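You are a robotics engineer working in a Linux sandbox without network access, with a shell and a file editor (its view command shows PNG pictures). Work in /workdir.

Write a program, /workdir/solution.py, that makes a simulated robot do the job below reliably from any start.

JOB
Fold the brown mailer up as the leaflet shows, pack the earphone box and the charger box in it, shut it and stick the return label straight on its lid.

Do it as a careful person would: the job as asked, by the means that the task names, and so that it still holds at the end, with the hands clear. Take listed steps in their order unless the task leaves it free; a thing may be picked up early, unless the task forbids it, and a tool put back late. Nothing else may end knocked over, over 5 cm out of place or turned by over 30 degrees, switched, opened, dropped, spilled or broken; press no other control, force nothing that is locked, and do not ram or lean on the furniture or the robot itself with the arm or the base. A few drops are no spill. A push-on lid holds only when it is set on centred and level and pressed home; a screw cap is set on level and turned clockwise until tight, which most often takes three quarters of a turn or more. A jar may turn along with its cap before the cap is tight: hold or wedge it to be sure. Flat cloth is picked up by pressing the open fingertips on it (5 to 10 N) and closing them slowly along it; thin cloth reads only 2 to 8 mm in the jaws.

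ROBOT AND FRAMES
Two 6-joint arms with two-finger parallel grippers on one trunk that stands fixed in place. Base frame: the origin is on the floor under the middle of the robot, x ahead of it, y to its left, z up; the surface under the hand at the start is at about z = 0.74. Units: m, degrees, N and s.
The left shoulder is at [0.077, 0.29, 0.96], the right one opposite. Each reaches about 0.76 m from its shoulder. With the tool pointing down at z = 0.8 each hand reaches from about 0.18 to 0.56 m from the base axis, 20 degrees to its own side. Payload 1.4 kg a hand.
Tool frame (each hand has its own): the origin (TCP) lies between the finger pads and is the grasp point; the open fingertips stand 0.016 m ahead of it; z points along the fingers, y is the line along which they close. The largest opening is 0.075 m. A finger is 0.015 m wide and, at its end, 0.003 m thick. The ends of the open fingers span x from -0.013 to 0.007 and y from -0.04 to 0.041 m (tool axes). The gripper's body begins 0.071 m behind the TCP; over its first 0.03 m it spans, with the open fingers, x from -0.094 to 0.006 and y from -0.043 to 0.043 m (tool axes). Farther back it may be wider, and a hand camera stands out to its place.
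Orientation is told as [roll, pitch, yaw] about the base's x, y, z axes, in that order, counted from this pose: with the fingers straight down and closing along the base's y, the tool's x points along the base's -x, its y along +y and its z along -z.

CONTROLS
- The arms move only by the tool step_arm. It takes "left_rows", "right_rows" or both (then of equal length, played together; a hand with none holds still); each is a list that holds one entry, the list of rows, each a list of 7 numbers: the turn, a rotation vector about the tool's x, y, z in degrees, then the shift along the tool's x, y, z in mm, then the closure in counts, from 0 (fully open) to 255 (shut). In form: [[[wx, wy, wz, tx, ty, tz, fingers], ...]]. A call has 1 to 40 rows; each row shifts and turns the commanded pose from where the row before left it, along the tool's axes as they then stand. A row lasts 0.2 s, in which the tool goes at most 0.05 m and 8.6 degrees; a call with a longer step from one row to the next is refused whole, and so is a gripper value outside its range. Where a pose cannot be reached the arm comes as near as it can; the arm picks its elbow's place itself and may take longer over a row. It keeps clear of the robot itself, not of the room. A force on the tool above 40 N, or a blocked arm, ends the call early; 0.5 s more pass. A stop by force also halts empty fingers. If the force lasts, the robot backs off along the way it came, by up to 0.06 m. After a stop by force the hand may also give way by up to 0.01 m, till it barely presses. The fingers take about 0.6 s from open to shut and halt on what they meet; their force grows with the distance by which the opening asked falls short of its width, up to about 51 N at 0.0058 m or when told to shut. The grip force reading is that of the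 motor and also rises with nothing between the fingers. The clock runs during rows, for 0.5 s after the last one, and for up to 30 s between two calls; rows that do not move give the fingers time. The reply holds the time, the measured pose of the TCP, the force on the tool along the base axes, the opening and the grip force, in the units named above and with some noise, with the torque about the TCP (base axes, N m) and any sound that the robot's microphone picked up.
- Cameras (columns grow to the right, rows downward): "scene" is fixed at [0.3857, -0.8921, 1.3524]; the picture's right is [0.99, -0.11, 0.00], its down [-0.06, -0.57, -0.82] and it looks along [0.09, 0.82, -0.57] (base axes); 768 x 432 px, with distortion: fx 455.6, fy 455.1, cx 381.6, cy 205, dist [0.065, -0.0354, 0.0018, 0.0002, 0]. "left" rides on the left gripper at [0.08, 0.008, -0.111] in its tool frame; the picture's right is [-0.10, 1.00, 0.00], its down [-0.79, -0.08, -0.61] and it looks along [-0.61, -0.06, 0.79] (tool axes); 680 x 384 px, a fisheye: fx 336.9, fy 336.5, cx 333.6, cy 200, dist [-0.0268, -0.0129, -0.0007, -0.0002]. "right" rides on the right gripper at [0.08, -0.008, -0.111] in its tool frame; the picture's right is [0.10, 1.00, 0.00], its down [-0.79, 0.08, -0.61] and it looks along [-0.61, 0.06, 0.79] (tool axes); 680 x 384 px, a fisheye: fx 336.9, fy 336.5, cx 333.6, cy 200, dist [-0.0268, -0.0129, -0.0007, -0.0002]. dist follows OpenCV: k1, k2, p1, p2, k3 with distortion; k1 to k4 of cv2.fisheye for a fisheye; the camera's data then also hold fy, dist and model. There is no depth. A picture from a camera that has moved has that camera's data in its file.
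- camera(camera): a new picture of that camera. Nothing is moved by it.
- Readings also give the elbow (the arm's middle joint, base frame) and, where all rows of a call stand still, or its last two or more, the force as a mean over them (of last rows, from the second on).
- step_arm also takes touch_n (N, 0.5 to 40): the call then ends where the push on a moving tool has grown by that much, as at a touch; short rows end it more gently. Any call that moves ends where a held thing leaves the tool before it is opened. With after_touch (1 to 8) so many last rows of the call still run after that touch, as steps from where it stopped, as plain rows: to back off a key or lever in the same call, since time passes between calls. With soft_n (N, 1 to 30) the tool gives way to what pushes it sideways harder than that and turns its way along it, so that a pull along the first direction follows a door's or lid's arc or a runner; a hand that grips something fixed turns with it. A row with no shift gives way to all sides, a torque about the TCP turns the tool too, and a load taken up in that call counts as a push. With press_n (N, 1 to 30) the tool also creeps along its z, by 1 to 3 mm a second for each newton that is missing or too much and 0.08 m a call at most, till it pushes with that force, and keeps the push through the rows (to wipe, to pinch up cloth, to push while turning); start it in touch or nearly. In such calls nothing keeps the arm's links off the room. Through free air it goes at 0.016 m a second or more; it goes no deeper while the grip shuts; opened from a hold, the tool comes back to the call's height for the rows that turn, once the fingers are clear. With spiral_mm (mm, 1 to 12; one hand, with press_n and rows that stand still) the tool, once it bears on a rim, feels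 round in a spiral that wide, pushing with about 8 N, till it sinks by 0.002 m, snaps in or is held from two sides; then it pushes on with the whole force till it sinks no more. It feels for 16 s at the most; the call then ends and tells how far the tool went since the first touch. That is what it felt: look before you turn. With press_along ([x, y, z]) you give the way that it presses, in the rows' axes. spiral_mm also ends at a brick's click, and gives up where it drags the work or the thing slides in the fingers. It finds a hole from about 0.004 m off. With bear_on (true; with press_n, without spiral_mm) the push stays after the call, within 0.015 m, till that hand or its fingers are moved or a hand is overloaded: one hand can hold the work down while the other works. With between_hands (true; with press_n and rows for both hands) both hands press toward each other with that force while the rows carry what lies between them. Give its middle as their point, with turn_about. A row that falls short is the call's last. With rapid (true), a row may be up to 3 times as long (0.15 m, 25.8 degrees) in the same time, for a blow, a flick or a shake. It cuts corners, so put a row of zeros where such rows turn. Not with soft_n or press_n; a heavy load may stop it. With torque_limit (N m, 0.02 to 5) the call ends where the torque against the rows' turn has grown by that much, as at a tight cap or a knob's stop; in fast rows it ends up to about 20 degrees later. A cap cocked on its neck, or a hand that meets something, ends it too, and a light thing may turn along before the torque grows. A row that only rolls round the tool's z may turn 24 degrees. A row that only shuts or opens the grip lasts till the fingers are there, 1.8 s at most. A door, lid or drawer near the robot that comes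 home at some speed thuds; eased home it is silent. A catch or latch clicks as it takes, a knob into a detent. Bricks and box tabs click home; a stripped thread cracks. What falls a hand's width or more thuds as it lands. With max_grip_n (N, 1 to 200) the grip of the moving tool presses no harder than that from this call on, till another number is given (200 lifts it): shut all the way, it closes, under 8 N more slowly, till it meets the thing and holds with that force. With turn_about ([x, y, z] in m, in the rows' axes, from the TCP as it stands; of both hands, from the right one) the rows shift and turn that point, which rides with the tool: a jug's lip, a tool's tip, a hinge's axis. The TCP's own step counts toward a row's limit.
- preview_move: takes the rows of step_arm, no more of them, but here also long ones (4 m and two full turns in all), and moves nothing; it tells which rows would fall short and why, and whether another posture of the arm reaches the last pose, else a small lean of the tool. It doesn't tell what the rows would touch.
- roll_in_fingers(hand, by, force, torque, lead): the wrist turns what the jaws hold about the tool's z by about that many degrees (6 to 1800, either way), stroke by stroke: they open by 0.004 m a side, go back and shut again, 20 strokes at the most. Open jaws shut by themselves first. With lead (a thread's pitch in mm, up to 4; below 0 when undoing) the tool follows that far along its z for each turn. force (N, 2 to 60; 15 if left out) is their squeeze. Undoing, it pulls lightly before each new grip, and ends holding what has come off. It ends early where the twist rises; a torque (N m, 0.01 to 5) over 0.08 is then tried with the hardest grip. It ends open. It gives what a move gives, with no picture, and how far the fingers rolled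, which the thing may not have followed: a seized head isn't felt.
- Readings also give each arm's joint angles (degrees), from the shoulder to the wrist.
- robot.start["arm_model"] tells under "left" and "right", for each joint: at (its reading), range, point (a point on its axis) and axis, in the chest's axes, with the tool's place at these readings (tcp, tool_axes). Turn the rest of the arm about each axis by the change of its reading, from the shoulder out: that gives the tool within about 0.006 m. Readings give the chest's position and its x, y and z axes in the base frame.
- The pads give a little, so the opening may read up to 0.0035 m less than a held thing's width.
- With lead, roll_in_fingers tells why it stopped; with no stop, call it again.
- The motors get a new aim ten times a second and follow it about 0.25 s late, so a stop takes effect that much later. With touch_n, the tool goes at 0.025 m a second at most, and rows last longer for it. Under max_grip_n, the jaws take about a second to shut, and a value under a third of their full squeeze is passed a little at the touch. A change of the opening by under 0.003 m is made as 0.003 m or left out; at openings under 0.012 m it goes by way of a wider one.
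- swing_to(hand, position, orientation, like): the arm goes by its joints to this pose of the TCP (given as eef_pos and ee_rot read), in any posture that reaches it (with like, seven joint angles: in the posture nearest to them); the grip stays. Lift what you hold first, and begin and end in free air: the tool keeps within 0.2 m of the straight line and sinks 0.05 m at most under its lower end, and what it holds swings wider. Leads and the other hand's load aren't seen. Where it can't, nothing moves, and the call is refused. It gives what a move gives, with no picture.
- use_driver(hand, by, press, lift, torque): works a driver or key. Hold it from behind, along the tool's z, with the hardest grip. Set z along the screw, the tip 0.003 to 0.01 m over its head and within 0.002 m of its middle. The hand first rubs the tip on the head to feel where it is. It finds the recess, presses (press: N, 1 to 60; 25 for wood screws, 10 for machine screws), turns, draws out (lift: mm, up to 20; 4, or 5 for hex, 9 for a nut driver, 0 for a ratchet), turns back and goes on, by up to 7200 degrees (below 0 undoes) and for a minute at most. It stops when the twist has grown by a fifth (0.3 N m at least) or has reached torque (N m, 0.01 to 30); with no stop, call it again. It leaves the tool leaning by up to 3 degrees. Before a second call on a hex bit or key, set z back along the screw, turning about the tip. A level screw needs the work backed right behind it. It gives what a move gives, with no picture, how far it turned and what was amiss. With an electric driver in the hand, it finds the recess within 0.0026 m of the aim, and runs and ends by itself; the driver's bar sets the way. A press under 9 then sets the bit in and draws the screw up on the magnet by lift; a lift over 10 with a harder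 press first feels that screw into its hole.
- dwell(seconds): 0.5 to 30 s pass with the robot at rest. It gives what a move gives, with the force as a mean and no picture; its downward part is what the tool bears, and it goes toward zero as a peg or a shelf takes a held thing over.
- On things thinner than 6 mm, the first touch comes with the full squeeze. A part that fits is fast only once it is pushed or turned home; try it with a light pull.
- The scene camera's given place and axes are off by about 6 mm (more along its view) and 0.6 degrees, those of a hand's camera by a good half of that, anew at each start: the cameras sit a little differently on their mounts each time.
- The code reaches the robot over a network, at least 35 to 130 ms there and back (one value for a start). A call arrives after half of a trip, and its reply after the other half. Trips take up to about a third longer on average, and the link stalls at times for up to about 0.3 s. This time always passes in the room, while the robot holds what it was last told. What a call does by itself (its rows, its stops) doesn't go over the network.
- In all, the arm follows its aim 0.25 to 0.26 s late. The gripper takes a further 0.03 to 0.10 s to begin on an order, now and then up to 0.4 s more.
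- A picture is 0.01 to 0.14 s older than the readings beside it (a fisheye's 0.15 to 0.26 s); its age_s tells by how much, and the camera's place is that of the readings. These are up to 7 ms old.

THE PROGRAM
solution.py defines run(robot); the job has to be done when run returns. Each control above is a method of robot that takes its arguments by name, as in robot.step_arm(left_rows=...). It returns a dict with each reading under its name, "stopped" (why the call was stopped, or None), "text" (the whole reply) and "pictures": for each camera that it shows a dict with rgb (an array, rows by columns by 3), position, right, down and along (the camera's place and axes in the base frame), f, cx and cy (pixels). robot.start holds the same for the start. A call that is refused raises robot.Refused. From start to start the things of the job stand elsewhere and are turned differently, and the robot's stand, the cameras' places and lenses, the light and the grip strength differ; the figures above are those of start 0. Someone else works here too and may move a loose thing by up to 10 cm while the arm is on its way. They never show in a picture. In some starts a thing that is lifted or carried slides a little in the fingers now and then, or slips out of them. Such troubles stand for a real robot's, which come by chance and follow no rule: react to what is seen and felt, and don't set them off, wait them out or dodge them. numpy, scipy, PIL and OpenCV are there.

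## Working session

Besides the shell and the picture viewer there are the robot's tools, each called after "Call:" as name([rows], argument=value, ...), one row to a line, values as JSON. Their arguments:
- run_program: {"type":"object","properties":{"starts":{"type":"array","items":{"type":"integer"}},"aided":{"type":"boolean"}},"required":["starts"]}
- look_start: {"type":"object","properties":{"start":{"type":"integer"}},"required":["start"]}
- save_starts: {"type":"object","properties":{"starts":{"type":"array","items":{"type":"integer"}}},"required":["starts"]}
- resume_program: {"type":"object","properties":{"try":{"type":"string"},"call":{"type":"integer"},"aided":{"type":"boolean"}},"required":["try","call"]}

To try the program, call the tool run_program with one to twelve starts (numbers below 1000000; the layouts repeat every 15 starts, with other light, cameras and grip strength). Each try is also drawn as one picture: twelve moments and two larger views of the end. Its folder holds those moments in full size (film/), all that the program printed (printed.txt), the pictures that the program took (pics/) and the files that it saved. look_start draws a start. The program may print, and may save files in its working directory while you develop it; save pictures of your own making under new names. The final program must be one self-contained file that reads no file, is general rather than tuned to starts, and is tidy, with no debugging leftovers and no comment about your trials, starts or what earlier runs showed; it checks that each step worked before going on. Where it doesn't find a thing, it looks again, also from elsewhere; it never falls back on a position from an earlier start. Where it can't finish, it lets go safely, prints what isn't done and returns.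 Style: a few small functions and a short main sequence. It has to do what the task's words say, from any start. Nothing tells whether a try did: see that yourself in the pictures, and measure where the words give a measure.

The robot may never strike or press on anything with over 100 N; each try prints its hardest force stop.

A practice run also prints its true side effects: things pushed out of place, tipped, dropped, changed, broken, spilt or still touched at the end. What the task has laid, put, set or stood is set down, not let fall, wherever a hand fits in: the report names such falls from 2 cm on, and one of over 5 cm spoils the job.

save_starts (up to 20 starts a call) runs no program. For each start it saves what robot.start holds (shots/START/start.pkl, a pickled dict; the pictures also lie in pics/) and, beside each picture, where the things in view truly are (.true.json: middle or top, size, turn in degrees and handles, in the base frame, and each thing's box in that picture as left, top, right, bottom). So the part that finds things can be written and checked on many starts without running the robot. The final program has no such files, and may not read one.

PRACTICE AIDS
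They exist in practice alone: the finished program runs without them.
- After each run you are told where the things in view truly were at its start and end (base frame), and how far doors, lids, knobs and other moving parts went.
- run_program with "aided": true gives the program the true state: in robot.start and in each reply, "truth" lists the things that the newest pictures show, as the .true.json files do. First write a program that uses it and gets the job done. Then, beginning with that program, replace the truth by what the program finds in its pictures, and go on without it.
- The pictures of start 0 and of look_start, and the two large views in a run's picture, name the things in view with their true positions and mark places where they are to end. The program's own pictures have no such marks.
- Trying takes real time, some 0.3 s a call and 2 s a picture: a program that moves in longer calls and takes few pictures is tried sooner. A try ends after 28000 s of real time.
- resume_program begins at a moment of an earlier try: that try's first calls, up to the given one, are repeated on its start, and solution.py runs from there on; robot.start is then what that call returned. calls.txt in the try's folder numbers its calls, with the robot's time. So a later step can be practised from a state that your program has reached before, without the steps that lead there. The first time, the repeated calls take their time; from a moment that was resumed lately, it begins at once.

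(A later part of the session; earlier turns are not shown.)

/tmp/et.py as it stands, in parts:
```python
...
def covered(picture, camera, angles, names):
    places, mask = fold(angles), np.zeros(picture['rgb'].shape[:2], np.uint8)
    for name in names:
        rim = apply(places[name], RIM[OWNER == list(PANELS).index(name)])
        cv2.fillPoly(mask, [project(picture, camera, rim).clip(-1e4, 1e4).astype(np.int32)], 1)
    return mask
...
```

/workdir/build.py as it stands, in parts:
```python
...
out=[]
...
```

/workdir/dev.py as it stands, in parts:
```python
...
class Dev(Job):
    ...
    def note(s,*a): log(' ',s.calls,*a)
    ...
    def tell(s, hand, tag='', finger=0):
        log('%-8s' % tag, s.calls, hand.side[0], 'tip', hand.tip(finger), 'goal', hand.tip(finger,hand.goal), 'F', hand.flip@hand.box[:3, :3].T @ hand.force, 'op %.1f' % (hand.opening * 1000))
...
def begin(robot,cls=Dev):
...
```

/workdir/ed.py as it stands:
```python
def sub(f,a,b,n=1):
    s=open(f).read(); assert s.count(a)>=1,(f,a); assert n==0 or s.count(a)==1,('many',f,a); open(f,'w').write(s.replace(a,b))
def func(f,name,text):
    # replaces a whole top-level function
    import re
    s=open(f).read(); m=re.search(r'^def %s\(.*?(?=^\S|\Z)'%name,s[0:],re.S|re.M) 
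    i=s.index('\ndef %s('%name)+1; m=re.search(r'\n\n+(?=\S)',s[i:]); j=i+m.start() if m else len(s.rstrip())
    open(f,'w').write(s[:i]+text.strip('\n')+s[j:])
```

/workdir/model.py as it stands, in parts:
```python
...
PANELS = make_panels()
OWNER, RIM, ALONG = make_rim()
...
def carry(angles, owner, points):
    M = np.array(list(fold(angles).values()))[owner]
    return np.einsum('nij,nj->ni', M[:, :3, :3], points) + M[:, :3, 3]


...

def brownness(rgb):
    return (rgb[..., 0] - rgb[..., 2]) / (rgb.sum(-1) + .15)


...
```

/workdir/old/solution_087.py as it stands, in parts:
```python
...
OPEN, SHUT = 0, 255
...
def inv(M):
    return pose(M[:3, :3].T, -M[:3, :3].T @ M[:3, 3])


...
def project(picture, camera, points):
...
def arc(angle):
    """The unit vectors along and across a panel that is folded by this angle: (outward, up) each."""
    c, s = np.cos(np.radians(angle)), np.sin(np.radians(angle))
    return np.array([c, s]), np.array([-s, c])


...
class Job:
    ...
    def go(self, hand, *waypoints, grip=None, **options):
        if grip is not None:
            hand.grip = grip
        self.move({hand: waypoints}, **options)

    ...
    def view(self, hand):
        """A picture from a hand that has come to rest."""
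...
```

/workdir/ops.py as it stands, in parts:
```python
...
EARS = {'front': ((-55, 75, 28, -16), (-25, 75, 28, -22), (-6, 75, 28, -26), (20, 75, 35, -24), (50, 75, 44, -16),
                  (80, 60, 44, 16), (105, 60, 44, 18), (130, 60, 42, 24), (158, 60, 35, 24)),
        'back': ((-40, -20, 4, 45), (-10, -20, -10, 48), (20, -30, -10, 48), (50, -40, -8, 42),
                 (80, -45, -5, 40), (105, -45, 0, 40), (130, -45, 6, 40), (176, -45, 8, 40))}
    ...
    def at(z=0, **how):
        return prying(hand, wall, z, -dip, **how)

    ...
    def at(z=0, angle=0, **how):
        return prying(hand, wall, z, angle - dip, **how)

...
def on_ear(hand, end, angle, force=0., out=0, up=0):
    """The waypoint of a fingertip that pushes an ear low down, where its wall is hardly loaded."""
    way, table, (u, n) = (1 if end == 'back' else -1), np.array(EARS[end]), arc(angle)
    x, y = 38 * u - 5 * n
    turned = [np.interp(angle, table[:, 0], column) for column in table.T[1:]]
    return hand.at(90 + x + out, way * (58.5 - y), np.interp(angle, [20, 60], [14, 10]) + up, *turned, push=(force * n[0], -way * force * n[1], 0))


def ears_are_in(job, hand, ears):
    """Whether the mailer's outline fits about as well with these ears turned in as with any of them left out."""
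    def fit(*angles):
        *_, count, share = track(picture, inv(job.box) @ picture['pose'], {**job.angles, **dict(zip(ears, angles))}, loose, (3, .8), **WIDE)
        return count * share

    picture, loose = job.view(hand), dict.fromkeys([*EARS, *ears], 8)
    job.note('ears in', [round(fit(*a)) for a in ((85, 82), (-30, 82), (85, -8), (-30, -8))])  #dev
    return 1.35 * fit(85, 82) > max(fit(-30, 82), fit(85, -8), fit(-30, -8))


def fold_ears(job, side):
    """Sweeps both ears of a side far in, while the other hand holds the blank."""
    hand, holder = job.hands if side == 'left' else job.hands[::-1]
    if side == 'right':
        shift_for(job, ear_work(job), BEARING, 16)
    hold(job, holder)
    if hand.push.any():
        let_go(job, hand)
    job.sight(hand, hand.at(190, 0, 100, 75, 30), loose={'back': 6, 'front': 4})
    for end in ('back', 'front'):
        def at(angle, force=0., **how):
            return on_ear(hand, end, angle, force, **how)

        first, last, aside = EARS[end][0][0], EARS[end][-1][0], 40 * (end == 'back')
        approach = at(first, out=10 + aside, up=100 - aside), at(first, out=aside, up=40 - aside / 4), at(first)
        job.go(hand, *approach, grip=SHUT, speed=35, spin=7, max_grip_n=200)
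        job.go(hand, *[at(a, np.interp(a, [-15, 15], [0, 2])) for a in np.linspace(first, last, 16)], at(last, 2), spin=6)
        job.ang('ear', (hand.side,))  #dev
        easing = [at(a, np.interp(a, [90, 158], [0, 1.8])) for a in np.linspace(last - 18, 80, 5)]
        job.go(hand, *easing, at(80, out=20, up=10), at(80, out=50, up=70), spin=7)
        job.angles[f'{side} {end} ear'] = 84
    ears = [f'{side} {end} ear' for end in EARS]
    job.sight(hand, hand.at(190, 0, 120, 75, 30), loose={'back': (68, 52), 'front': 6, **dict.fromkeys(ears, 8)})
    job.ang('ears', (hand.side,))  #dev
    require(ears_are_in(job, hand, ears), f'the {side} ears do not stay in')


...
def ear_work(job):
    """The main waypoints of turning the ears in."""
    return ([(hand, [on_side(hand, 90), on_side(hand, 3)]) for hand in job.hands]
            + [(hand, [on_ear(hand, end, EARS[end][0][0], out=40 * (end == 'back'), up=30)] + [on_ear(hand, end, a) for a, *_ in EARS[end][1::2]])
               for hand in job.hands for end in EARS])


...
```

```bash
cd /workdir && sed -n 330,740p ops.py
```

```text
    """Grips a finished side wall, unless the hand does so already."""
    if hand.grip != SHUT:
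        job.sight(hand, hand.at(200, -6, 150, 0, 35, 30), astride(hand, 110, 24, 10), grip=counts(24))
        job.go(hand, astride(hand, 80, 24), astride(hand, 32, 24), astride(hand, 32, 24), speed=20)
        job.go(hand, *[astride(hand, 32, 9)] * 3, grip=SHUT, max_grip_n=200)
    require(5 < hand.opening / MM < 13, 'the side wall is not held')


def leave_side(job, hand):
    z = hand.tip(0, hand.goal)[2]
    job.go(hand, astride(hand, z, 24), astride(hand, z, 24), astride(hand, 110, 24, 10), hand.at(210, -6, 140, 0, 35, 30), grip=counts(24), max_grip_n=200)


def fold_left_side(job):
    left, right = job.hands
    for hand in job.hands:
        if hand.push.any():
            let_go(job, hand, 100)
    job.go(left, left.home(), **FAST)
    if 'left inner' not in job.angles:
        shift_for(job, side_work(job, left, right), BEARING[:4], 8)
    square_front(job)
    take_lid(job, right)
    (raise_rolled_side if 'left inner' in job.angles else raise_side)(job, left, right, on_lid(right, 84, down=8))
    job.go(right, on_lid(right, 92, down=8))
    latch_side(job, left)
    job.angles['back'] = 89
    job.go(left, astride(left, 20, 16), astride(left, 32, 16), grip=counts(20), max_grip_n=200)
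    job.go(left, *[astride(left, 32, 9)] * 3, grip=SHUT)
    job.go(right, on_lid(right, 86))
    job.go(right, on_lid(right, 86), on_lid(right, 86, 75, upright=True), right.at(220, 0, 130, 45, 35, 20), grip=counts(40))


def fold_right_side(job):
    left, right = job.hands
    grip_side(job, left)
    (raise_rolled_side if 'right inner' in job.angles else raise_side)(job, right, left, astride(left, 32, 9, down=8))
    latch_side(job, right)
    job.angles.update(front=89, back=90)
    leave_side(job, right)
    job.go(left, astride(left, 32, 9))


# ---------------------------------------------------------------- packing
SLOTS = {'earphone box': -31, 'charger box': 31}
VANTAGE = (200, 0, 160, 85, 42)


def bring_round(job):
    """Carries the open mailer by its side wall to where it can be packed and shut."""
    left, right = job.hands
    grip_side(job, left)
    job.sight(right, right.at(*VANTAGE), loose={'lid': 3})
    job.go(right, right.home(), **FAST)
    target, _ = best_pose(job, closing_work(job), job.outline(), BEARING[:4], CLOSING, BOXES)
    here, there = left.stay(), (target @ inv(job.box) @ left.goal, FREE)
    job.landing = left, here
    job.go(left, raised(here, 0), raised(here, 30), raised(there, 30), raised(there, 8), there, speed=15, spin=3, max_grip_n=30)
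    job.landing = None
    job.place(target)
    leave_side(job, left)
    job.sight(left, left.at(*VANTAGE), loose={'lid': 3}, grip=OPEN)
    job.closing = target
    require(not strayed(job), 'the mailer has not come round')


def strayed(job):
    return np.linalg.norm(apply(job.box, BEARING[:4]) - apply(job.closing, BEARING[:4]), axis=1).max() > .05


def find_at(job, hand, name, height, dark=0.):
    """The score and the pose of a small box near the fingers whose underside is this many mm over the table; dark card is left out."""
    picture, tip = job.view(hand), apply(hand.now, (0, 0, .016))[:2]
    picture.update(pose=pose(p=(0, 0, -height * MM)) @ picture['pose'], rgb=picture['rgb'] * ~(picture['rgb'].max(2, keepdims=True) < dark))
    return find(picture, name, (tip - .1, tip + .1))


def pick_up(job, name):
    """Grips a small box the way it is to be packed, after moving it to where that can be done; False if it is found in the mailer."""
    things = job.site.things
    for _ in range(5):
        if outside(job.box, things[name][:3, 3], *STANDING[0]) < 0:
            return False
        ends = np.array([things[name], things[name] @ pose(rz(180))])
        costs = grasp_cost(job, name, ends, PACKING)
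        things[name] = ends[costs.argmin()]
        job.note('pack', name, costs ** .5, things[name][:2, 3] / MM, round(heading(things[name])))  #dev
        if costs.min() > HARD:
            park(job, name, np.zeros((0, 3)))
        elif take_box(job, job.left, name, PACKING):
            return True
    raise Failed(f'the {name} could not be taken')


def slip_of(job, name, z):
    """Sees that the small box is still held, with the fingertips z mm high; gives how far it lies ahead of its place in the fingers."""
    hand = job.left
    score, seen = find_at(job, hand, name, z - 3)
    slip = inv(hand.now @ inv(on_box(hand, np.eye(4), PACKING, z)[0])) @ seen
    job.note('in hand', name, '%.2f' % score, slip[:3, 3] / MM, '%.1f' % wrap(heading(slip), 180), job.whereis(name), job.where())  #dev
    require(hand.opening > .03 and score > .3, f'the {name} has slipped in the fingers')
    return slip[1, 3]


def lies_in(job, name):
    score, seen = find_at(job, job.left, name, 3, dark=.28)
    middle = (inv(job.left.box) @ seen)[:2, 3] / MM
    job.note('packed', name, '%.2f' % score, middle, job.whereis(name), job.where())  #dev
    job.go(job.left, over_slot(job.left, name))
    return score > .3 and (np.abs(middle) < (70, 45)).all()


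def over_slot(hand, name, y=-22, z=125):
    return on_box(hand, hand.box, PACKING, z, 0, SLOTS[name], y)


def has_dropped_in(job, name):
    """Looks whether a small box that has left the fingers lies in the mailer."""
    travel(job, over_slot(job.left, name), grip=OPEN)
    job.sight(job.left, over_slot(job.left, name, -10, 105), loose={'lid': 3})
    return lies_in(job, name)


def lay_in(job, name):
    hand = job.left
    job.go(hand, *[on_box(hand, job.site.things[name], PACKING, z) for z in (15, 45)], speed=15)
    slip_of(job, name, 45)
    travel(job, over_slot(hand, name), over_slot(hand, name, -10, 105), speed=28)
    slip = slip_of(job, name, 105)
    job.sight(hand, hand.stay(), loose={'lid': 3})
    slot = hand.box @ pose(p=hand.flip @ (SLOTS[name] * MM, .003 - np.clip(slip, -.004, .008), 0))
    set_down(job, hand, name, lambda z, down: on_box(hand, slot, PACKING, z, down), 3)
    require(lies_in(job, name), f'the {name} does not lie in the mailer')


def pack(job, name):
    if not job.again or strayed(job) or not has_dropped_in(job, name):
        if strayed(job):
            bring_round(job)
        if pick_up(job, name):
            lay_in(job, name)
    job.done.add(name)


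# ---------------------------------------------------------------- shutting

def fork(hand, x, y, z, push=(0, 0, 0), opening=55, yaw=90):
    """The waypoint of the front finger of a hand that reaches in from the side."""
    return hand.at(x, y, z, yaw, 70, finger=-opening / 2, push=push)


def come_beside(job, hand, y, z, loose):
    """Finds the mailer, brings the hand beside its lid, and looks once more from there."""
    job.sight(hand, hand.at(*VANTAGE), loose={'lid': 3, **loose}, grip=counts(55))
    job.go(hand, fork(hand, 165, y, z))
    job.look(hand, dict.fromkeys(['lid', *loose], 3))


def hold_lid(job, hand):
    """Pinches the upright lid from the side, unless the hand does so already."""
    if hand.grip != SHUT:
        come_beside(job, hand, 29, 135, {})
        job.go(hand, fork(hand, 140, 29, 116), fork(hand, 58, 29, 116), max_grip_n=200)
        job.go(hand, *[fork(hand, 58, 55, 116, opening=3)] * 4, grip=SHUT)
    require(hand.opening > MM, 'the lid is not held')


def on_flap(hand, angle, load=0., out=0):
    u, n = arc(angle)
    up, forward = 49 * u - 3 * n
    return fork(hand, 55 + out, 56.5 - forward + np.interp(angle, [30, 90], [4, 0]), 178.5 + up, (0, -load * (n[1] + .15), load * n[0]))


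def fold_flap(job):
    holder, hand = job.hands
    if strayed(job):
        bring_round(job)
    hold_lid(job, holder)
    come_beside(job, hand, 20, 200, {})
    job.go(hand, on_flap(hand, -25, out=70), on_flap(hand, -25), on_flap(hand, -5), max_grip_n=200)
    job.insist(hand, [on_flap(hand, a, np.interp(a, [0, 20], [1, 5])) for a in (5, 15, 25, 40, 55, 70, 85, 100, 113, 125, 134)], holder)
    job.ang('flap', ('right',))  #dev
    job.relax()
    job.move({hand: [on_flap(hand, a, f, out) for a, f, out in ((125, 2, 0), (110, 1, 0), (90, 0, 0), (65, 0, 0), (65, 0, 60))], holder: [holder.stay()]})
    job.sight(hand, fork(hand, 170, 30, 150), loose={'lid': 3, 'flap': (66, 40, 10)})
    require(job.angles['flap'] > 48, 'the flap does not stay folded')


def on_wing(hand, angle, load=0., up=0):
    u, n = arc(angle)
    x, forward = 42 * u - 3 * n
    y, yaw = 56.5 - forward + np.interp(angle, [30, 90], [4, 0]), np.interp(angle, [-5, 25], [78, 90])
    return fork(hand, 86 + x, y, 116 + up, (load * n[0], -load * n[1], 0), yaw=yaw)


def fold_wing(job, hand, holder):
    """Sweeps a wing round and pinches it flat on the lid, so that it stands square when it has sprung back."""
    job.go(hand, on_wing(hand, -25, up=65), on_wing(hand, -25), on_wing(hand, -5), grip=counts(55), max_grip_n=200)
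    job.insist(hand, [on_wing(hand, a, np.interp(a, [0, 20], [1, 4])) for a in (5, 15, 30, 45, 60, 75, 90, 105, 120, 132, 132)], holder)
    job.go(hand, *[fork(hand, 57, 36, 116, (-2, 2, 0), 30)] * 2, grip=counts(30))
    job.relax()
    hand.grip = SHUT
    job.move({hand: [fork(hand, 57, 53, 116, opening=6)] * 4, holder: [holder.stay()]})
    job.tell(hand, 'flat'); job.ang('flat', (hand.side,))  #dev
    require(4 < hand.opening / MM < 8, f'the {hand.side} wing is not folded flat')
    job.angles[hand.side + ' wing'] = 172


def fold_wings(job):
    left, right = job.hands
    hold_lid(job, left)
    come_beside(job, right, 30, 150, {'flap': 6})
    fold_wing(job, right, left)
    job.go(left, fork(left, 58, 36, 116, opening=40), fork(left, 150, 36, 125, opening=40), grip=counts(40))
    come_beside(job, left, 30, 150, {})
    fold_wing(job, left, right)
    for hand in (right, left):
        job.go(hand, *[fork(hand, 57, 36, 116, opening=30)] * 2, grip=counts(30), max_grip_n=200)
        job.go(hand, *[on_wing(hand, a) for a in (132, 120, 105, 90, 75)], fork(hand, 140, 15, 125), grip=counts(55), speed=12)
        job.angles[hand.side + ' wing'] = 100


def on_corner(hand, lid, flap, spare=0, down=0, up=0):
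    """The waypoint and the opening of a hand with one fingertip on the flap and one on the lid's back, or spare mm short of it."""
    (u, n), (v, m), roll = arc(lid), arc(lid + flap), max(-8, lid + flap / 2 - 90)
    front = 110 * u + 34 * v - 1.5 * m
    opening = (front @ n + 1.5) / np.cos(np.radians(roll - lid)) + spare
    return hand.at(8, 56.5 - front[1], 68.5 + front[0] + up, 90, 20, finger=-opening / 2, push=(0, 0, -down), roll=roll), opening


def on_top(hand, lid, down=0, roll=0, opening=60):
    """The waypoint of the rear fingertip on the lid."""
    u, n = arc(lid)
    up, forward = 77 * u - 1.5 * n
    return hand.at(8, 56.5 - forward, 68.5 + up, 90, 20, finger=opening / 2, push=(0, 0, -down), roll=roll)


def lead_flap(job):
    """Pushes the flap down on the wings, and tips the lid over with both between the fingers till the flap is behind the front wall."""
    watcher, hand = job.hands
    job.sight(hand, hand.at(*VANTAGE), loose={'lid': 3, 'flap': 4}, grip=counts(50))
    job.go(hand, hand.at(150, 20, 200, 90, 50), hand.at(100, 20, 230, 90, 40), hand.at(30, 50, 240, 90, 20), max_grip_n=200)
    job.look(hand, {'lid': 3, 'flap': 3})
    start, rest = job.angles['lid'], job.angles['flap']

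    def press(lid, flap, **how):
        lid = max(start, lid)
        return on_corner(hand, lid, flap, 50 - on_corner(hand, lid, flap)[1], **how)[0]

    def tip_over(lids):
        for lid in lids:
            waypoint, opening = on_corner(hand, max(start, lid), 115, down=np.interp(lid, [14, 45], [6, 3.5]))
            job.go(hand, waypoint, waypoint, grip=counts(opening))
            job.tell(hand, 'corner %.0f' % lid, -opening / 2); job.ang('', ('left',))  #dev

    job.go(hand, *[press(0, rest, up=up) for up in (35, 10, 3)])
    job.go(hand, *[press(a, b, down=f) for a, b, f in ((0, rest, .5), (3, 80, 2.5), (5, 92, 4), (6, 102, 5), (7, 110, 6), (7, 110, 6))], speed=8)
    tip_over((8, 17, 26, 36, 46))
    job.angles.update(lid=max(start, 46), flap=112)
    require(job.watch(watcher, {'lid': 8, 'flap': 8}) and job.angles['flap'] > 104, 'the flap is not held in')
    tip_over(np.array([54, 61, 68]) + np.clip(46 - job.angles['lid'], -5, 12))
    job.go(hand, on_top(hand, 70, 4, 22, 44), grip=counts(44))
    job.go(hand, on_top(hand, 72, 4, 8, 52), grip=counts(52))
    job.angles.update(lid=72, flap=100)


def shut_lid(job):
    """Leads the flap in and presses the lid home."""
    watcher, hand = job.hands
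    job.angles['flap'] = min(job.angles['flap'], 72)
    job.sight(watcher, watcher.at(*VANTAGE), loose={'lid': (0, 20, 40, 60, 80) if job.again else 3, 'flap': 4}, grip=OPEN)
    if job.angles['lid'] < 62:
        lead_flap(job)
    else:
        job.sight(hand, hand.at(150, 20, 180, 90, 40), loose={'lid': 3}, grip=counts(60))
        job.go(hand, *[raised(on_top(hand, job.angles['lid']), up) for up in (60, 20, 5)])
    job.ang('pushed', ('left',))  #dev
    job.go(hand, *[on_top(hand, lid, down) for lid, down in ((76, 4), (82, 5), (87, 7), (90, 10), (90, 14), (90, 14))], grip=counts(60), speed=12)
    job.tell(hand, 'home', 30)  #dev
    home = hand.tip(30)[2] < 74
    let_go(job, hand)
    job.angles.update({'flap': 88, 'left wing': 90, 'right wing': 90})
    job.sight(hand, hand.at(170, 0, 150, 80, 40), loose={'lid': (91, 72, 54, 36)})
    job.ang('shut', ('left',))  #dev
    require(home and job.angles['lid'] > 78, 'the lid does not stay shut')
    job.angles['lid'] = 91


# ---------------------------------------------------------------- the label
PEELING = ((-32, 85), (-36, 100), (-40, 120), (-45, 145), (-60, 175))
LAYING = ((-20, 130), (-22, 115), (-26, 100), (-30, 85), (-30, 78), (-30, 78))
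TOUCH = ((76, 0), (73, 0), (70, 0), (70, 1), (70, 2), (70, 3.5))
RELEASE = ((0, -19, 10, [(79, 0)] * 2), (-3, -19, 18, [(78, 0), *TOUCH]), *((-8, -29 + opening / 3, opening, [(70, 4)] * 2) for opening in (32, 45, 52)))
DABS = ((-14, 7), (14, 7), (14, 21), (-14, 21), (-14, 35), (14, 35), (14, -7), (-14, -7), (-14, -21), (14, -21), (14, -35), (-14, -35))


def on_label(grasp, place, pitch, y, z, down=0, opening=0):
    """The waypoint of a pinch on the label's near end; with an opening, that of the finger on its printed face.

    The grasp is the hand, the side on which its camera lies, and its slant in the plane of the label."""
    hand, side, slant = grasp
    return hand.at(6 * side, y, z, 90 * side, slant * side, -pitch * side, side * opening / 2, (0, 0, -down), box=place)


def label_spot(hand):
    return hand.box @ pose(p=(.02, .002, 0))


def label_grasp(job):
    """The grasp and the pitch that best reach both the label and the lid."""
    def cost(option):
        (hand, _, slant), pitch = grasp, _ = option
        taking = np.array([on_label(grasp, job.site.things['label'], pitch, *p)[0] for p in ((-70, 140), (-55, 75), (-29, 75), *PEELING)])
        laying = np.array([on_label(grasp, label_spot(hand), *p)[0] for p in ((45, -20, 185), (45, -30, 78), (-8, -30, 70), (-8, -13, 110))])
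        points = spread(taking, hand_points(30))
        clear = np.minimum(job.site.clearance(points, feeder=False), outside(job.box, points, *STANDING[0]))
        return lack(hand.room(taking), 14) + lack(hand.room(laying), 14) + lack(clear.ravel(), 15) + abs(pitch - 55) + slant

    grasps = [(hand, side, slant) for hand in job.hands[::-1] for side in (1, -1) for slant in (0, 12, 24)]
    best = min([(grasp, pitch) for grasp in grasps for pitch in (35, 45, 55, 65)], key=cost); job.note('label grasp', best[0][0].side, best[0][1:], best[1], 'cost %.0f' % cost(best) ** .5)  #dev
    return min([(grasp, pitch) for grasp in grasps for pitch in (35, 45, 55, 65)], key=cost)


def take_label(job):
    """Pinches the label's free end and peels it off the feeder."""
    def at(y, z):
        return on_label(job.grasp, job.site.things['label'], pitch, y, z)

    job.grasp, pitch = label_grasp(job)
    hand = job.grasp[0]
    job.move({h: [raised(h.stay(), 50), h.home() if h is hand else h.home(.47)] for h in job.hands}, **FAST)
    job.go(hand, at(-90, 200), at(-70, 140), grip=counts(30), max_grip_n=200, **FAST)
    if find_again(job, hand, 'label') is None:
        job.go(hand, raised(hand.stay(), 60), hand.home(), **FAST)
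        search(job, 'label')
        raise Failed('the label has moved')
    job.go(hand, at(-62, 85), at(-55, 75), speed=15)
    job.insist(hand, [at(y, 75) for y in (-55, -55, -42, -29, -29)], speed=8)
    job.tell(hand, 'at label'); job.note(apply(inv(job.site.things['label']) @ hand.now, (0, 0, .016)) / MM)  #dev
    job.go(hand, *[at(-29, 75)] * 4, grip=SHUT, max_grip_n=15)
    job.relax()
    job.go(hand, *[at(y, z) for y, z in PEELING], speed=8)
    require(find_again(job, hand, 'label') is None, 'the label has stayed on the feeder')


def stick_label(job):
    """Lays the label on the lid, and pins it with one finger while the other lets go of its glue."""
    def at(*how):
        return on_label(job.grasp, label_spot(hand), *how)

    hand = job.grasp[0]
    if job.again and find_stuck(job, hand)[0] > .4:
        return
    job.go(hand, at(45, -20, 185), grip=SHUT, speed=20)
    job.sight(hand, at(45, -20, 150))
    job.go(hand, *[at(45, y, z) for y, z in LAYING], speed=8)
    job.go(hand, *[at(*how) for how in ((25, -26, 79), (10, -23, 80), (3, -22, 80))], speed=8, spin=4)
    job.tell(hand, 'pinned'); job.ang('pinned', (hand.side,)); job.note(job.whereis('label'), job.where())  #dev
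    for pitch, y, opening, lowering in RELEASE:
        with contextlib.suppress(Stopped):
            job.go(hand, *[at(pitch, y, z, down, opening) for z, down in lowering], grip=counts(opening), max_grip_n=200)
        job.tell(hand, 'release')  #dev
    job.go(hand, *[at(-8, -13, z, 0, 52) for z in (70, 110)], speed=15)


def find_stuck(job, hand):
    """The score and the pose of the label on the lid."""
    job.sight(hand, hand.lifted(150), hand.at(90, 0, 150, 90, 20), grip=OPEN)
    picture, middle = job.view(hand), hand.box[:2, 3]
    score, seen = find({**picture, 'pose': pose(p=(0, 0, 6 * MM)) @ picture['pose']}, 'stuck label', (middle - .08, middle + .08))
    job.note('stuck %.2f' % score, (inv(hand.box) @ seen)[:2, 3] / MM, '%.1f' % heading(inv(hand.box) @ seen), job.whereis('label'), job.where())  #dev
    return score, inv(hand.box) @ seen


def smooth_label(job):
    """Presses the label down all over, from its middle to its ends, and sees that it lies flat and straight."""
    def at(x, y, z, down=0):
        return hand.at(x0 + x, np.clip(y0 + y, -46, 46), z, 90, 15, push=(0, 0, -down))

    hand = job.right
    job.go(job.left, job.left.lifted(150), job.left.home(), **FAST)
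    score, seen = find_stuck(job, hand)
    require(score > .4, 'the label is not on the lid')
    x0, y0 = seen[:2, 3] / MM
    job.go(hand, *[at(*DABS[0], z) for z in (120, 95, 82)], grip=SHUT, max_grip_n=200)
    for spot in DABS:
        with contextlib.suppress(Stopped):
            job.go(hand, at(*spot, 77), *[at(*spot, z, down) for z, down in (*TOUCH, (70, 5.5), (70, 7), (70, 3), (72, 0), (77, 0))])
    score, seen = find_stuck(job, hand)
    job.go(hand, hand.home(), **FAST)
    require(score > .7 and abs(wrap(heading(seen), 180)) < 8, 'the label does not lie flat and straight')


# ---------------------------------------------------------------- laying the work out
BEARING = np.r_[rectangle(186, 113), [(-205, 37, 0), (-205, -37, 0), (150, 37, 0), (150, -37, 0), (111, 56, 0)]] * MM
CLOSING = on_table(.385, -.06, -98)
SIDE_SPOTS = np.array([(side * x, y, 0) for side in (-1, 1) for x, y in ((215, -10), (190, -10), (155, -30))]) * MM
FLAT_SPOTS = np.array([(0, y, 0) for y in (-90, 0, 90, 180, 265)]
                      + [(side * x, y, 0) for side in (-1, 1) for x, y in ((190, 0), (125, 0), (60, 180), (60, -90))]) * MM


def wall_work(job):
    """The main waypoints, hand by hand, of folding the front wall and the back wall."""
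    left, right = job.hands
    return ([(left, [on_side(left, 90), on_side(left, 3)])]
            + [(right, [prying(right, wall, 45, beyond=6), prying(right, wall, down=14), prying(right, wall, 0, 48)]) for wall in PRIES]
            + [(right, [on_wall(right, wall, 16, out=25 if wall == 'back' else 10, pitch=28)] + [on_wall(right, wall, a) for a in (50, 90, 120, 150)])
               for wall in PRIES])


def ear_work(job):
```

```bash
cd /workdir && cat > /tmp/e.py <<'EOF'
from ed import *
func('ops.py','on_ear','''def on_ear(hand, end, angle, force=0., out=0, up=0, beyond=0):
    """The waypoint of a fingertip that pushes an ear low down, where its wall is hardly loaded."""
    way, table, (u, n) = (1 if end == 'back' else -1), np.array(EARS[end]), arc(angle)
    x, y = 38 * u - 5 * n
    turned = [np.interp(angle, table[:, 0], column) for column in table.T[1:]]
    return hand.at(90 + x + out, way * (58.5 - y + beyond), np.interp(angle, [20, 60], [14, 10]) + up, *turned, push=(force * n[0], -way * force * n[1], 0))


def behind_ear(hand, end, beyond=6):
    """The waypoints that bring a fingertip behind an ear: from above at the front, and low from the side under the leaning back wall."""
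    steps = ((50, 60, beyond), (42, 3, beyond), (5, 0, beyond)) if end == 'back' else ((10, 100, 0), (0, 40, 0))
    return [on_ear(hand, end, EARS[end][0][0], 0, *step) for step in (*steps, (0, 0, 0))]
''')
func('ops.py','ears_are_in','''def ears_are_in(job, hand, ears):
    """Whether no card shows, beside the rest of the mailer, where these ears would stand if they were left out."""
    picture = job.view(hand)
    camera, brown = inv(hand.box) @ picture['pose'], brownness(cv2.GaussianBlur(picture['rgb'], (0, 0), .7))
    free = (cv2.dilate(covered(picture, camera, job.angles, PANELS), np.ones((11, 11))) == 0) & np.isfinite(brown)
    regions = [free & (covered(picture, camera, {**job.angles, ear: angle}, [ear]) > 0) for ear in ears for angle in (-10, -45)]
    job.note('ears out', ['%d/%d' % ((brown[r] > .09).sum(), r.sum()) for r in regions])  #dev
    return all((brown[region] > .09).sum() <= .25 * region.sum() for region in regions)
''')
sub('ops.py','''        first, last, aside = EARS[end][0][0], EARS[end][-1][0], 40 * (end == 'back')
        approach = at(first, out=10 + aside, up=100 - aside), at(first, out=aside, up=40 - aside / 4), at(first)
        job.go(hand, *approach, grip=SHUT, speed=35, spin=7, max_grip_n=200)
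''','''        first, last = EARS[end][0][0], EARS[end][-1][0]
        job.go(hand, *behind_ear(hand, end, 20 if job.again else 6), grip=SHUT, speed=25, spin=7, max_grip_n=200)
        job.tell(hand, 'behind')  #dev
''')
sub('ops.py','''[(hand, [on_ear(hand, end, EARS[end][0][0], out=40 * (end == 'back'), up=30)] + [on_ear(hand, end, a) for a, *_ in EARS[end][1::2]])
               for hand in job.hands for end in EARS])''','''[(hand, behind_ear(hand, end)[1:2] + [on_ear(hand, end, a) for a, *_ in EARS[end][1::2]]) for hand in job.hands for end in EARS])''')
sub('model.py','''def brownness(rgb):''','''def covered(picture, camera, angles, names):
    """The mask of the pixels that these panels cover."""
    mask, pixels = np.zeros(picture['rgb'].shape[:2], np.uint8), project(picture, camera, carry(angles, OWNER, RIM))
    for name in names:
        cv2.fillPoly(mask, [pixels[OWNER == list(PANELS).index(name)].clip(-1e4, 1e4).astype(np.int32)], 1)
    return mask


def brownness(rgb):''')
EOF
PYTHONPATH=. python3 /tmp/e.py && sed -n '/^def ear_work/,/^def side_work/p' ops.py; cat mocks.sh; nproc; grep -n "track.info\|track.share" *.py | grep -v "^final\|^solution"; grep -n "track\.\(info\|share\)" old/solution_087.py; cat build.py
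```

```text
def ear_work(job):
    """The main waypoints of turning the ears in."""
    return ([(hand, [on_side(hand, 90), on_side(hand, 3)]) for hand in job.hands]
            + [(hand, behind_ear(hand, end)[1:2] + [on_ear(hand, end, a) for a, *_ in EARS[end][1::2]]) for hand in job.hands for end in EARS])


def side_work(job, *hands):
sed 's#/tmp/mock#/tmp/mock2#g' mock.py > mock2.py
timeout 570 python3 mock.py $1 > /tmp/m1.txt 2>&1 &
timeout 570 python3 mock2.py $2 > /tmp/m2.txt 2>&1; wait; cp /tmp/mock2/log[0-9]*.txt /tmp/mock/; rm /tmp/mock2/log*; cat /tmp/m1.txt /tmp/m2.txt | cut -c1-330
2
build.py:7:        if l.endswith('#dev') or 'track.info' in l or 'track.share' in l or re.match(r'from \w+ import \*',l) or l in('import contextlib','import re'): continue
model.py:147:        track.info = owner, pixels, normals, found, miss(x)
model.py:148:    track.share = share
tt.py:10:        o,px,n,f,r=track.info
import re,sys
out=[]
for name in 'core model see job plan ops main'.split():
    lines=[]
    for l in open(name+'.py').read().split('\n'):
        if 'for job.again in' in l: l=l.replace('[:job.tries]:  #dev',':')
        if l.endswith('#dev') or 'track.info' in l or 'track.share' in l or re.match(r'from \w+ import \*',l) or l in('import contextlib','import re'): continue
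        lines.append(l)
    out.append('\n'.join(lines).strip('\n'))
head='''"""Folds a mailer from its blank, packs two small boxes in it, shuts it and sticks a label on its lid."""
import contextlib
import re

'''
open(sys.argv[1] if len(sys.argv)>1 else 'final.py','w').write(head+'\n\n\n'.join(out)+'\n')
```

```bash
cd /workdir && sh mocks.sh "0 2 4 6 8 10 12" "1 3 5 7 9 11 13"; grep -h "behind" /tmp/mock/log6.txt; grep -h "best pose" /tmp/mock/log*.txt | sort | uniq -c | sort -rn | head -20
```

```text
0 t 653 calls 512 real 53 
2 t 657 calls 512 real 62 
4 t 644 calls 502 real 50 
6 t 669 calls 517 real 55 
8 t 619 calls 487 real 56 
10 t 630 calls 500 real 63 
12 t 619 calls 487 real 51 fold_wall/r/room-1 fold_ears/r/room-7 hold/r/room-6 fold_ears/l/room-7
1 t 616 calls 487 real 50 
3 t 641 calls 506 real 59 fold_ears/r/room-3
5 t 663 calls 518 real 56 travel/l/site-1 find_again/l/site-1 take_box/l/site-4 slide/l/room-6 pry/r/room-7 lead_flap/r/room-24 take_label/r/room-5
7 t 649 calls 506 real 51 lead_flap/r/room-1
9 t 666 calls 510 real 53 
11 t 640 calls 503 real 57 lead_flap/r/room-2
13 t 629 calls 493 real 56 
behind   206 r tip [115.9  86.9  14.1] goal [115.9  86.9  14.1] F [0. 0. 0.] op 0.0
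behind   209 r tip [108.  -91.4  14.4] goal [108.  -91.4  14.4] F [0. 0. 0.] op 0.0
behind   225 l tip [115.9  86.8  14. ] goal [115.9  86.8  14. ] F [0. 0. 0.] op 0.0
behind   228 l tip [107.4 -92.4  14.2] goal [107.4 -92.4  14.2] F [0. 0. 0.] op 0.0
      1   75 best pose [390. -60.] -100 cost 0 now 154 room 20 @10 clear 95 support 22 free 148
      1   75 best pose [ 400. -180.] -100 cost 2 now 78 room 12 @2 clear 136 support 32 free 117
      1   75 best pose [ 370. -220.] -90 cost 9 now 144 room 5 @20 clear 53 support 18 free 23
      1   72 best pose [400. -60.] -100 cost 0 now 218 room 16 @10 clear 42 support 17 free 111
      1   72 best pose [390. -60.] -100 cost 0 now 51 room 20 @10 clear 81 support 19 free 253
      1   72 best pose [380. -60.] -100 cost 0 now 357 room 24 @10 clear 18 support 60 free 111
      1   72 best pose [380. -60.] -100 cost 0 now 198 room 24 @10 clear 89 support 27 free 177
      1   72 best pose [380. -60.] -100 cost 0 now 131 room 24 @10 clear 38 support 69 free 107
      1   72 best pose [380. -60.] -100 cost 0 now 123 room 23 @18 clear 52 support 18 free 145
      1   72 best pose [380. -40.] -100 cost 0 now 360 room 21 @14 clear 27 support 63 free 38
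      1   72 best pose [370. -20.] -95 cost 0 now 448 room 18 @10 clear 20 support 19 free 40
      1   72 best pose [360. -40.] -95 cost 0 now 61 room 17 @18 clear 20 support 102 free 116
      1   72 best pose [360. -20.] -95 cost 0 now 386 room 22 @10 clear 22 support 90 free 108
      1   72 best pose [350. -20.] -95 cost 0 now 132 room 22 @12 clear 24 support 101 free 79
      1   72 best pose [ 450. -180.] -105 cost 0 now 414 room 21 @2 clear 32 support 18 free 68
      1   72 best pose [ 440. -220.] -110 cost 0 now 264 room 20 @10 clear 29 support 56 free 95
      1   72 best pose [ 430. -240.] -110 cost 8 now 57 room 10 @10 clear 14 support 112 free 96
      1   72 best pose [ 430. -100.] -100 cost 16 now 417 room 4 @10 clear 42 support 5 free 139
      1   72 best pose [ 420. -220.] -95 cost 33 now 457 room -14 @9 clear 24 support 3 free 138
      1   72 best pose [ 400. -180.] -100 cost 2 now 143 room 12 @2 clear 70 support 17 free 90
```

```bash
cd /workdir && python3 build.py && python3 /tmp/lint.py; cat > solution.py <<'EOF'
import os; os.environ['OMP_NUM_THREADS']=os.environ['OPENBLAS_NUM_THREADS']='1'
import sys; sys.path.insert(0,'/workdir')
import dev
def run(robot): dev.steps(dev.begin(robot),None,tries=3)
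EOF
```

```text
unused top ['run']
unused methods Failed []
unused methods Stopped []
unused methods Lost []
unused methods Arm []
unused methods Site []
unused methods Hand []
unused methods Job []
unused attrs set()
undefined []
long []
big [(24, 'drag'), (25, 'lead_flap'), (25, 'park'), (27, 'calibrate'), (28, 'look'), (28, 'slide'), (35, 'track'), (40, 'move')]
```

Call:
run_program(starts=[1015,1016,1017,1018,1023,1024,1027,1029,1040,1041])

```text
start 1015: the program ran to its end; ended at 807 s after 537 calls; force stops 1, the hardest at 40 N; side effects: none; picture: runs/089_start1015/film.png
truly, at the start (base frame, m): brown mailer middle [0.415, -0.157, 0.741], turned -68.0 degrees; earphone box middle [0.44, 0.178, 0.749], turned 146.0 degrees; brown mailer inside top [0.419, -0.156, 0.743], turned -68.0 degrees; charger box middle [0.324, 0.158, 0.75], turned -137.0 degrees; return label middle [0.598, 0.109, 0.815], turned -95.0 degrees; brown mailer left inner wall middle [0.341, 0.029, 0.741], turned to 0.0 degrees (shut 90.0, open 0.0); brown mailer front wall middle [0.332, -0.19, 0.741], turned to 0.0 degrees (shut 90.0, open 0.0); brown mailer left front ear middle [0.29, -0.083, 0.741], turned to -0.0 degrees (shut 90.0, open 0.0); brown mailer left wall top middle [0.354, -0.005, 0.741], turned to 0.0 degrees (shut 90.0, open 0.0); brown mailer left outer wall middle [0.368, -0.039, 0.741], turned to -0.0 degrees (shut 90.0, open 0.0); brown mailer right front ear middle [0.375, -0.297, 0.741], turned to -0.0 degrees (shut 90.0, open 0.0); brown mailer left back ear middle [0.455, -0.017, 0.741], turned to 0.0 degrees (shut 90.0, open 0.0); brown mailer back wall middle [0.499, -0.124, 0.741], turned to -0.0 degrees (shut 90.0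, open 0.0); brown mailer right outer wall middle [0.462, -0.275, 0.741], turned to -0.0 degrees (shut 90.0, open 0.0); brown mailer right wall top middle [0.476, -0.309, 0.741], turned to 0.0 degrees (shut 90.0, open 0.0); brown mailer left lid wing middle [0.541, 0.008, 0.741], turned to 0.0 degrees (shut 90.0, open 0.0)
truly, at the end (base frame, m): brown mailer middle [0.411, -0.079, 0.741], turned -104.0 degrees; return label middle [0.407, -0.099, 0.808], turned -104.0 degrees; brown mailer right wall top middle [0.389, -0.166, 0.809], turned to 81.0 degrees (shut 90.0, open 0.0); brown mailer right outer wall middle [0.388, -0.169, 0.775], turned to 89.7 degrees (shut 90.0, open 0.0); brown mailer right inner wall middle [0.39, -0.162, 0.777], turned to 98.3 degrees (shut 90.0, open 0.0); brown mailer right lid wing middle [0.393, -0.153, 0.782], turned to 103.1 degrees (shut 90.0, open 0.0); brown mailer lid middle [0.411, -0.079, 0.806], turned to 91.4 degrees (shut 90.0, open 0.0); brown mailer front wall middle [0.356, -0.065, 0.775], turned to 89.4 degrees (shut 90.0, open 0.0); brown mailer tuck flap middle [0.359, -0.065, 0.774], turned to 88.2 degrees (shut 90.0, open 0.0); brown mailer back wall middle [0.465, -0.092, 0.775], turned to 91.0 degrees (shut 90.0, open 0.0); green day flag middle [0.632, 0.393, 0.77], turned -90.0 degrees; brown mailer left wall top middle [0.433, 0.009, 0.809], turned to 81.5 degrees (shut 90.0, open 0.0); orange day flag middle [0.632, 0.455, 0.77], turned -90.0 degrees; brown mailer left outer wall middle [0.434, 0.012, 0.775], turned to 89.6 degrees (shut 90.0, open 0.0); brown mailer left inner wall middle [0.432, 0.005, 0.777], turned to 97.8 degrees (shut 90.0, open 0.0); brown mailer left lid wing middle [0.431,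 -0.003, 0.782], turned to 99.2 degrees (shut 90.0, open 0.0)
truly, parts that move: brown mailer left inner wall turns from 90 (shut) to 0 (open) degrees: 0 at the start, 0 to 110.4 on the way, 97.8 at the end; brown mailer front wall turns from 90 (shut) to 0 (open) degrees: 0 at the start, 0 to 158.6 on the way, 89.4 at the end; brown mailer left front ear turns from 90 (shut) to 0 (open) degrees: -0 at the start, -58.9 to 170.9 on the way, 89.5 at the end; brown mailer left wall top turns from 90 (shut) to 0 (open) degrees: 0 at the start, -0.5 to 99.4 on the way, 81.5 at the end; brown mailer left outer wall turns from 90 (shut) to 0 (open) degrees: -0 at the start, -0.2 to 90.4 on the way, 89.6 at the end; brown mailer right front ear turns from 90 (shut) to 0 (open) degrees: -0 at the start, -58.9 to 171.5 on the way, 89.5 at the end; brown mailer left back ear turns from 90 (shut) to 0 (open) degrees: 0 at the start, -19.8 to 146.7 on the way, 89.5 at the end; brown mailer back wall turns from 90 (shut) to 0 (open) degrees: -0 at the start, -0 to 146.4 on the way, 91 at the end

start 1016: the program ran to its end; ended at 757 s after 517 calls; force stops 0; side effects: none; picture: runs/089_start1016/film.png
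truly, at the start (base frame, m): brown mailer middle [0.47, -0.292, 0.741], turned -104.0 degrees; earphone box middle [0.393, -0.038, 0.749], turned 127.0 degrees; brown mailer inside top [0.474, -0.293, 0.743], turned -104.0 degrees; charger box middle [0.489, 0.068, 0.75], turned -168.0 degrees; return label middle [0.656, -0.058, 0.815], turned -83.0 degrees; brown mailer front wall middle [0.383, -0.271, 0.741], turned to 0.0 degrees (shut 90.0, open 0.0); brown mailer left front ear middle [0.411, -0.159, 0.741], turned to -0.0 degrees (shut 90.0, open 0.0); brown mailer right front ear middle [0.356, -0.383, 0.741], turned to -0.0 degrees (shut 90.0, open 0.0); brown mailer left outer wall middle [0.5, -0.169, 0.741], turned to -0.0 degrees (shut 90.0, open 0.0); brown mailer left wall top middle [0.509, -0.133, 0.741], turned to 0.0 degrees (shut 90.0, open 0.0); brown mailer right outer wall middle [0.44, -0.416, 0.741], turned to -0.0 degrees (shut 90.0, open 0.0); brown mailer left inner wall middle [0.518, -0.098, 0.741], turned to 0.0 degrees (shut 90.0, open 0.0); brown mailer back wall middle [0.558, -0.314, 0.741], turned to -0.0 degrees (shut 90.0, open 0.0); brown mailer right wall top middle [0.431, -0.451, 0.741], turned to 0.0 degrees (shut 90.0, open 0.0); brown mailer left back ear middle [0.584, -0.202, 0.741], turned to 0.0 degrees (shut 90.0, open 0.0); brown mailer right inner wall middle [0.422, -0.487, 0.741], turned to 0.0 degrees (shut 90.0, open 0.0)
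truly, at the end (base frame, m): brown mailer middle [0.402, -0.077, 0.741], turned -103.0 degrees; return label middle [0.394, -0.097, 0.808], turned -102.0 degrees; brown mailer right wall top middle [0.383, -0.165, 0.809], turned to 81.6 degrees (shut 90.0, open 0.0); brown mailer right outer wall middle [0.382, -0.168, 0.775], turned to 89.6 degrees (shut 90.0, open 0.0); brown mailer right lid wing middle [0.387, -0.152, 0.782], turned to 103.1 degrees (shut 90.0, open 0.0); brown mailer lid middle [0.403, -0.077, 0.806], turned to 91.5 degrees (shut 90.0, open 0.0); brown mailer front wall middle [0.347, -0.064, 0.775], turned to 89.4 degrees (shut 90.0, open 0.0); brown mailer tuck flap middle [0.35, -0.065, 0.774], turned to 88.1 degrees (shut 90.0, open 0.0); brown mailer back wall middle [0.457, -0.089, 0.775], turned to 90.9 degrees (shut 90.0, open 0.0); brown mailer left wall top middle [0.422, 0.011, 0.809], turned to 81.7 degrees (shut 90.0, open 0.0); brown mailer left outer wall middle [0.423, 0.014, 0.775], turned to 89.6 degrees (shut 90.0, open 0.0); brown mailer left inner wall middle [0.421, 0.008, 0.777], turned to 97.6 degrees (shut 90.0, open 0.0); brown mailer left lid wing middle [0.421, -0.001, 0.782], turned to 99.0 degrees (shut 90.0, open 0.0); orange day flag middle [0.682, 0.305, 0.77], turned -90.0 degrees; purple day flag middle [0.682, 0.367, 0.77], turned -90.0 degrees; green day flag middle [0.682, 0.243, 0.77], turned -90.0 degrees
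truly, parts that move: brown mailer front wall turns from 90 (shut) to 0 (open) degrees: 0 at the start, -0.1 to 161.7 on the way, 89.4 at the end; brown mailer left front ear turns from 90 (shut) to 0 (open) degrees: -0 at the start, -69.7 to 168.4 on the way, 89.5 at the end; brown mailer right front ear turns from 90 (shut) to 0 (open) degrees: -0 at the start, -69.7 to 172 on the way, 89.5 at the end; brown mailer left outer wall turns from 90 (shut) to 0 (open) degrees: -0 at the start, -0.5 to 90.4 on the way, 89.6 at the end; brown mailer left wall top turns from 90 (shut) to 0 (open) degrees: 0 at the start, -0.6 to 99.2 on the way, 81.7 at the end; brown mailer right outer wall turns from 90 (shut) to 0 (open) degrees: -0 at the start, -0.1 to 90.4 on the way, 89.6 at the end; brown mailer left inner wall turns from 90 (shut) to 0 (open) degrees: 0 at the start, 0 to 110.2 on the way, 97.6 at the end; brown mailer back wall turns from 90 (shut) to 0 (open) degrees: -0 at the start, -0 to 145.9 on the way, 90.9 at the end

start 1017: the program ran to its end; ended at 925 s after 619 calls; force stops 0; side effects: none; picture: runs/089_start1017/film.png
truly, at the start (base frame, m): brown mailer middle [0.357, -0.269, 0.741], turned -105.0 degrees; earphone box middle [0.309, 0.036, 0.749], turned -179.0 degrees; brown mailer inside top [0.361, -0.27, 0.743], turned -105.0 degrees; charger box middle [0.291, 0.173, 0.75], turned 126.0 degrees; return label middle [0.413, 0.158, 0.815], turned -84.0 degrees; label feeder middle [0.453, 0.162, 0.777], turned -84.0 degrees; brown mailer left front ear middle [0.301, -0.135, 0.741], turned to -0.0 degrees (shut 90.0, open 0.0); brown mailer front wall middle [0.27, -0.246, 0.741], turned to 0.0 degrees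 (shut 90.0, open 0.0); brown mailer left inner wall middle [0.409, -0.076, 0.741], turned to 0.0 degrees (shut 90.0, open 0.0); brown mailer left outer wall middle [0.39, -0.147, 0.741], turned to -0.0 degrees (shut 90.0, open 0.0); brown mailer left wall top middle [0.399, -0.111, 0.741], turned to 0.0 degrees (shut 90.0, open 0.0); brown mailer right front ear middle [0.241, -0.358, 0.741], turned to -0.0 degrees (shut 90.0, open 0.0); brown mailer left back ear middle [0.472, -0.181, 0.741], turned to 0.0 degrees (shut 90.0, open 0.0); brown mailer back wall middle [0.444, -0.293, 0.741], turned to -0.0 degrees (shut 90.0, open 0.0); brown mailer right outer wall middle [0.324, -0.392, 0.741], turned to -0.0 degrees (shut 90.0, open 0.0); brown mailer right wall top middle [0.314, -0.428, 0.741], turned to -0.0 degrees (shut 90.0, open 0.0)
truly, at the end (base frame, m): brown mailer middle [0.388, -0.077, 0.741], turned -101.0 degrees; earphone box middle [0.382, -0.102, 0.752], turned 167.0 degrees; return label middle [0.38, -0.102, 0.808], turned -101.0 degrees; brown mailer right wall top middle [0.371, -0.165, 0.809], turned to 80.9 degrees (shut 90.0, open 0.0); brown mailer right outer wall middle [0.37, -0.168, 0.775], turned to 89.7 degrees (shut 90.0, open 0.0); brown mailer right lid wing middle [0.375, -0.152, 0.782], turned to 103.1 degrees (shut 90.0, open 0.0); label feeder middle [0.453, 0.162, 0.777], turned -84.0 degrees; brown mailer lid middle [0.388, -0.077, 0.806], turned to 91.5 degrees (shut 90.0, open 0.0); green day flag middle [0.582, 0.343, 0.77], turned -90.0 degrees; brown mailer front wall middle [0.332, -0.066, 0.775], turned to 89.4 degrees (shut 90.0, open 0.0); brown mailer tuck flap middle [0.335, -0.066, 0.774], turned to 88.1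 degrees (shut 90.0, open 0.0); orange day flag middle [0.582, 0.405, 0.77], turned -90.0 degrees; brown mailer back wall middle [0.443, -0.087, 0.775], turned to 90.9 degrees (shut 90.0, open 0.0); purple day flag middle [0.582, 0.467, 0.77], turned -90.0 degrees; brown mailer left wall top middle [0.405, 0.012, 0.809], turned to 81.1 degrees (shut 90.0, open 0.0); brown mailer left outer wall middle [0.406, 0.015, 0.775], turned to 89.7 degrees (shut 90.0, open 0.0)
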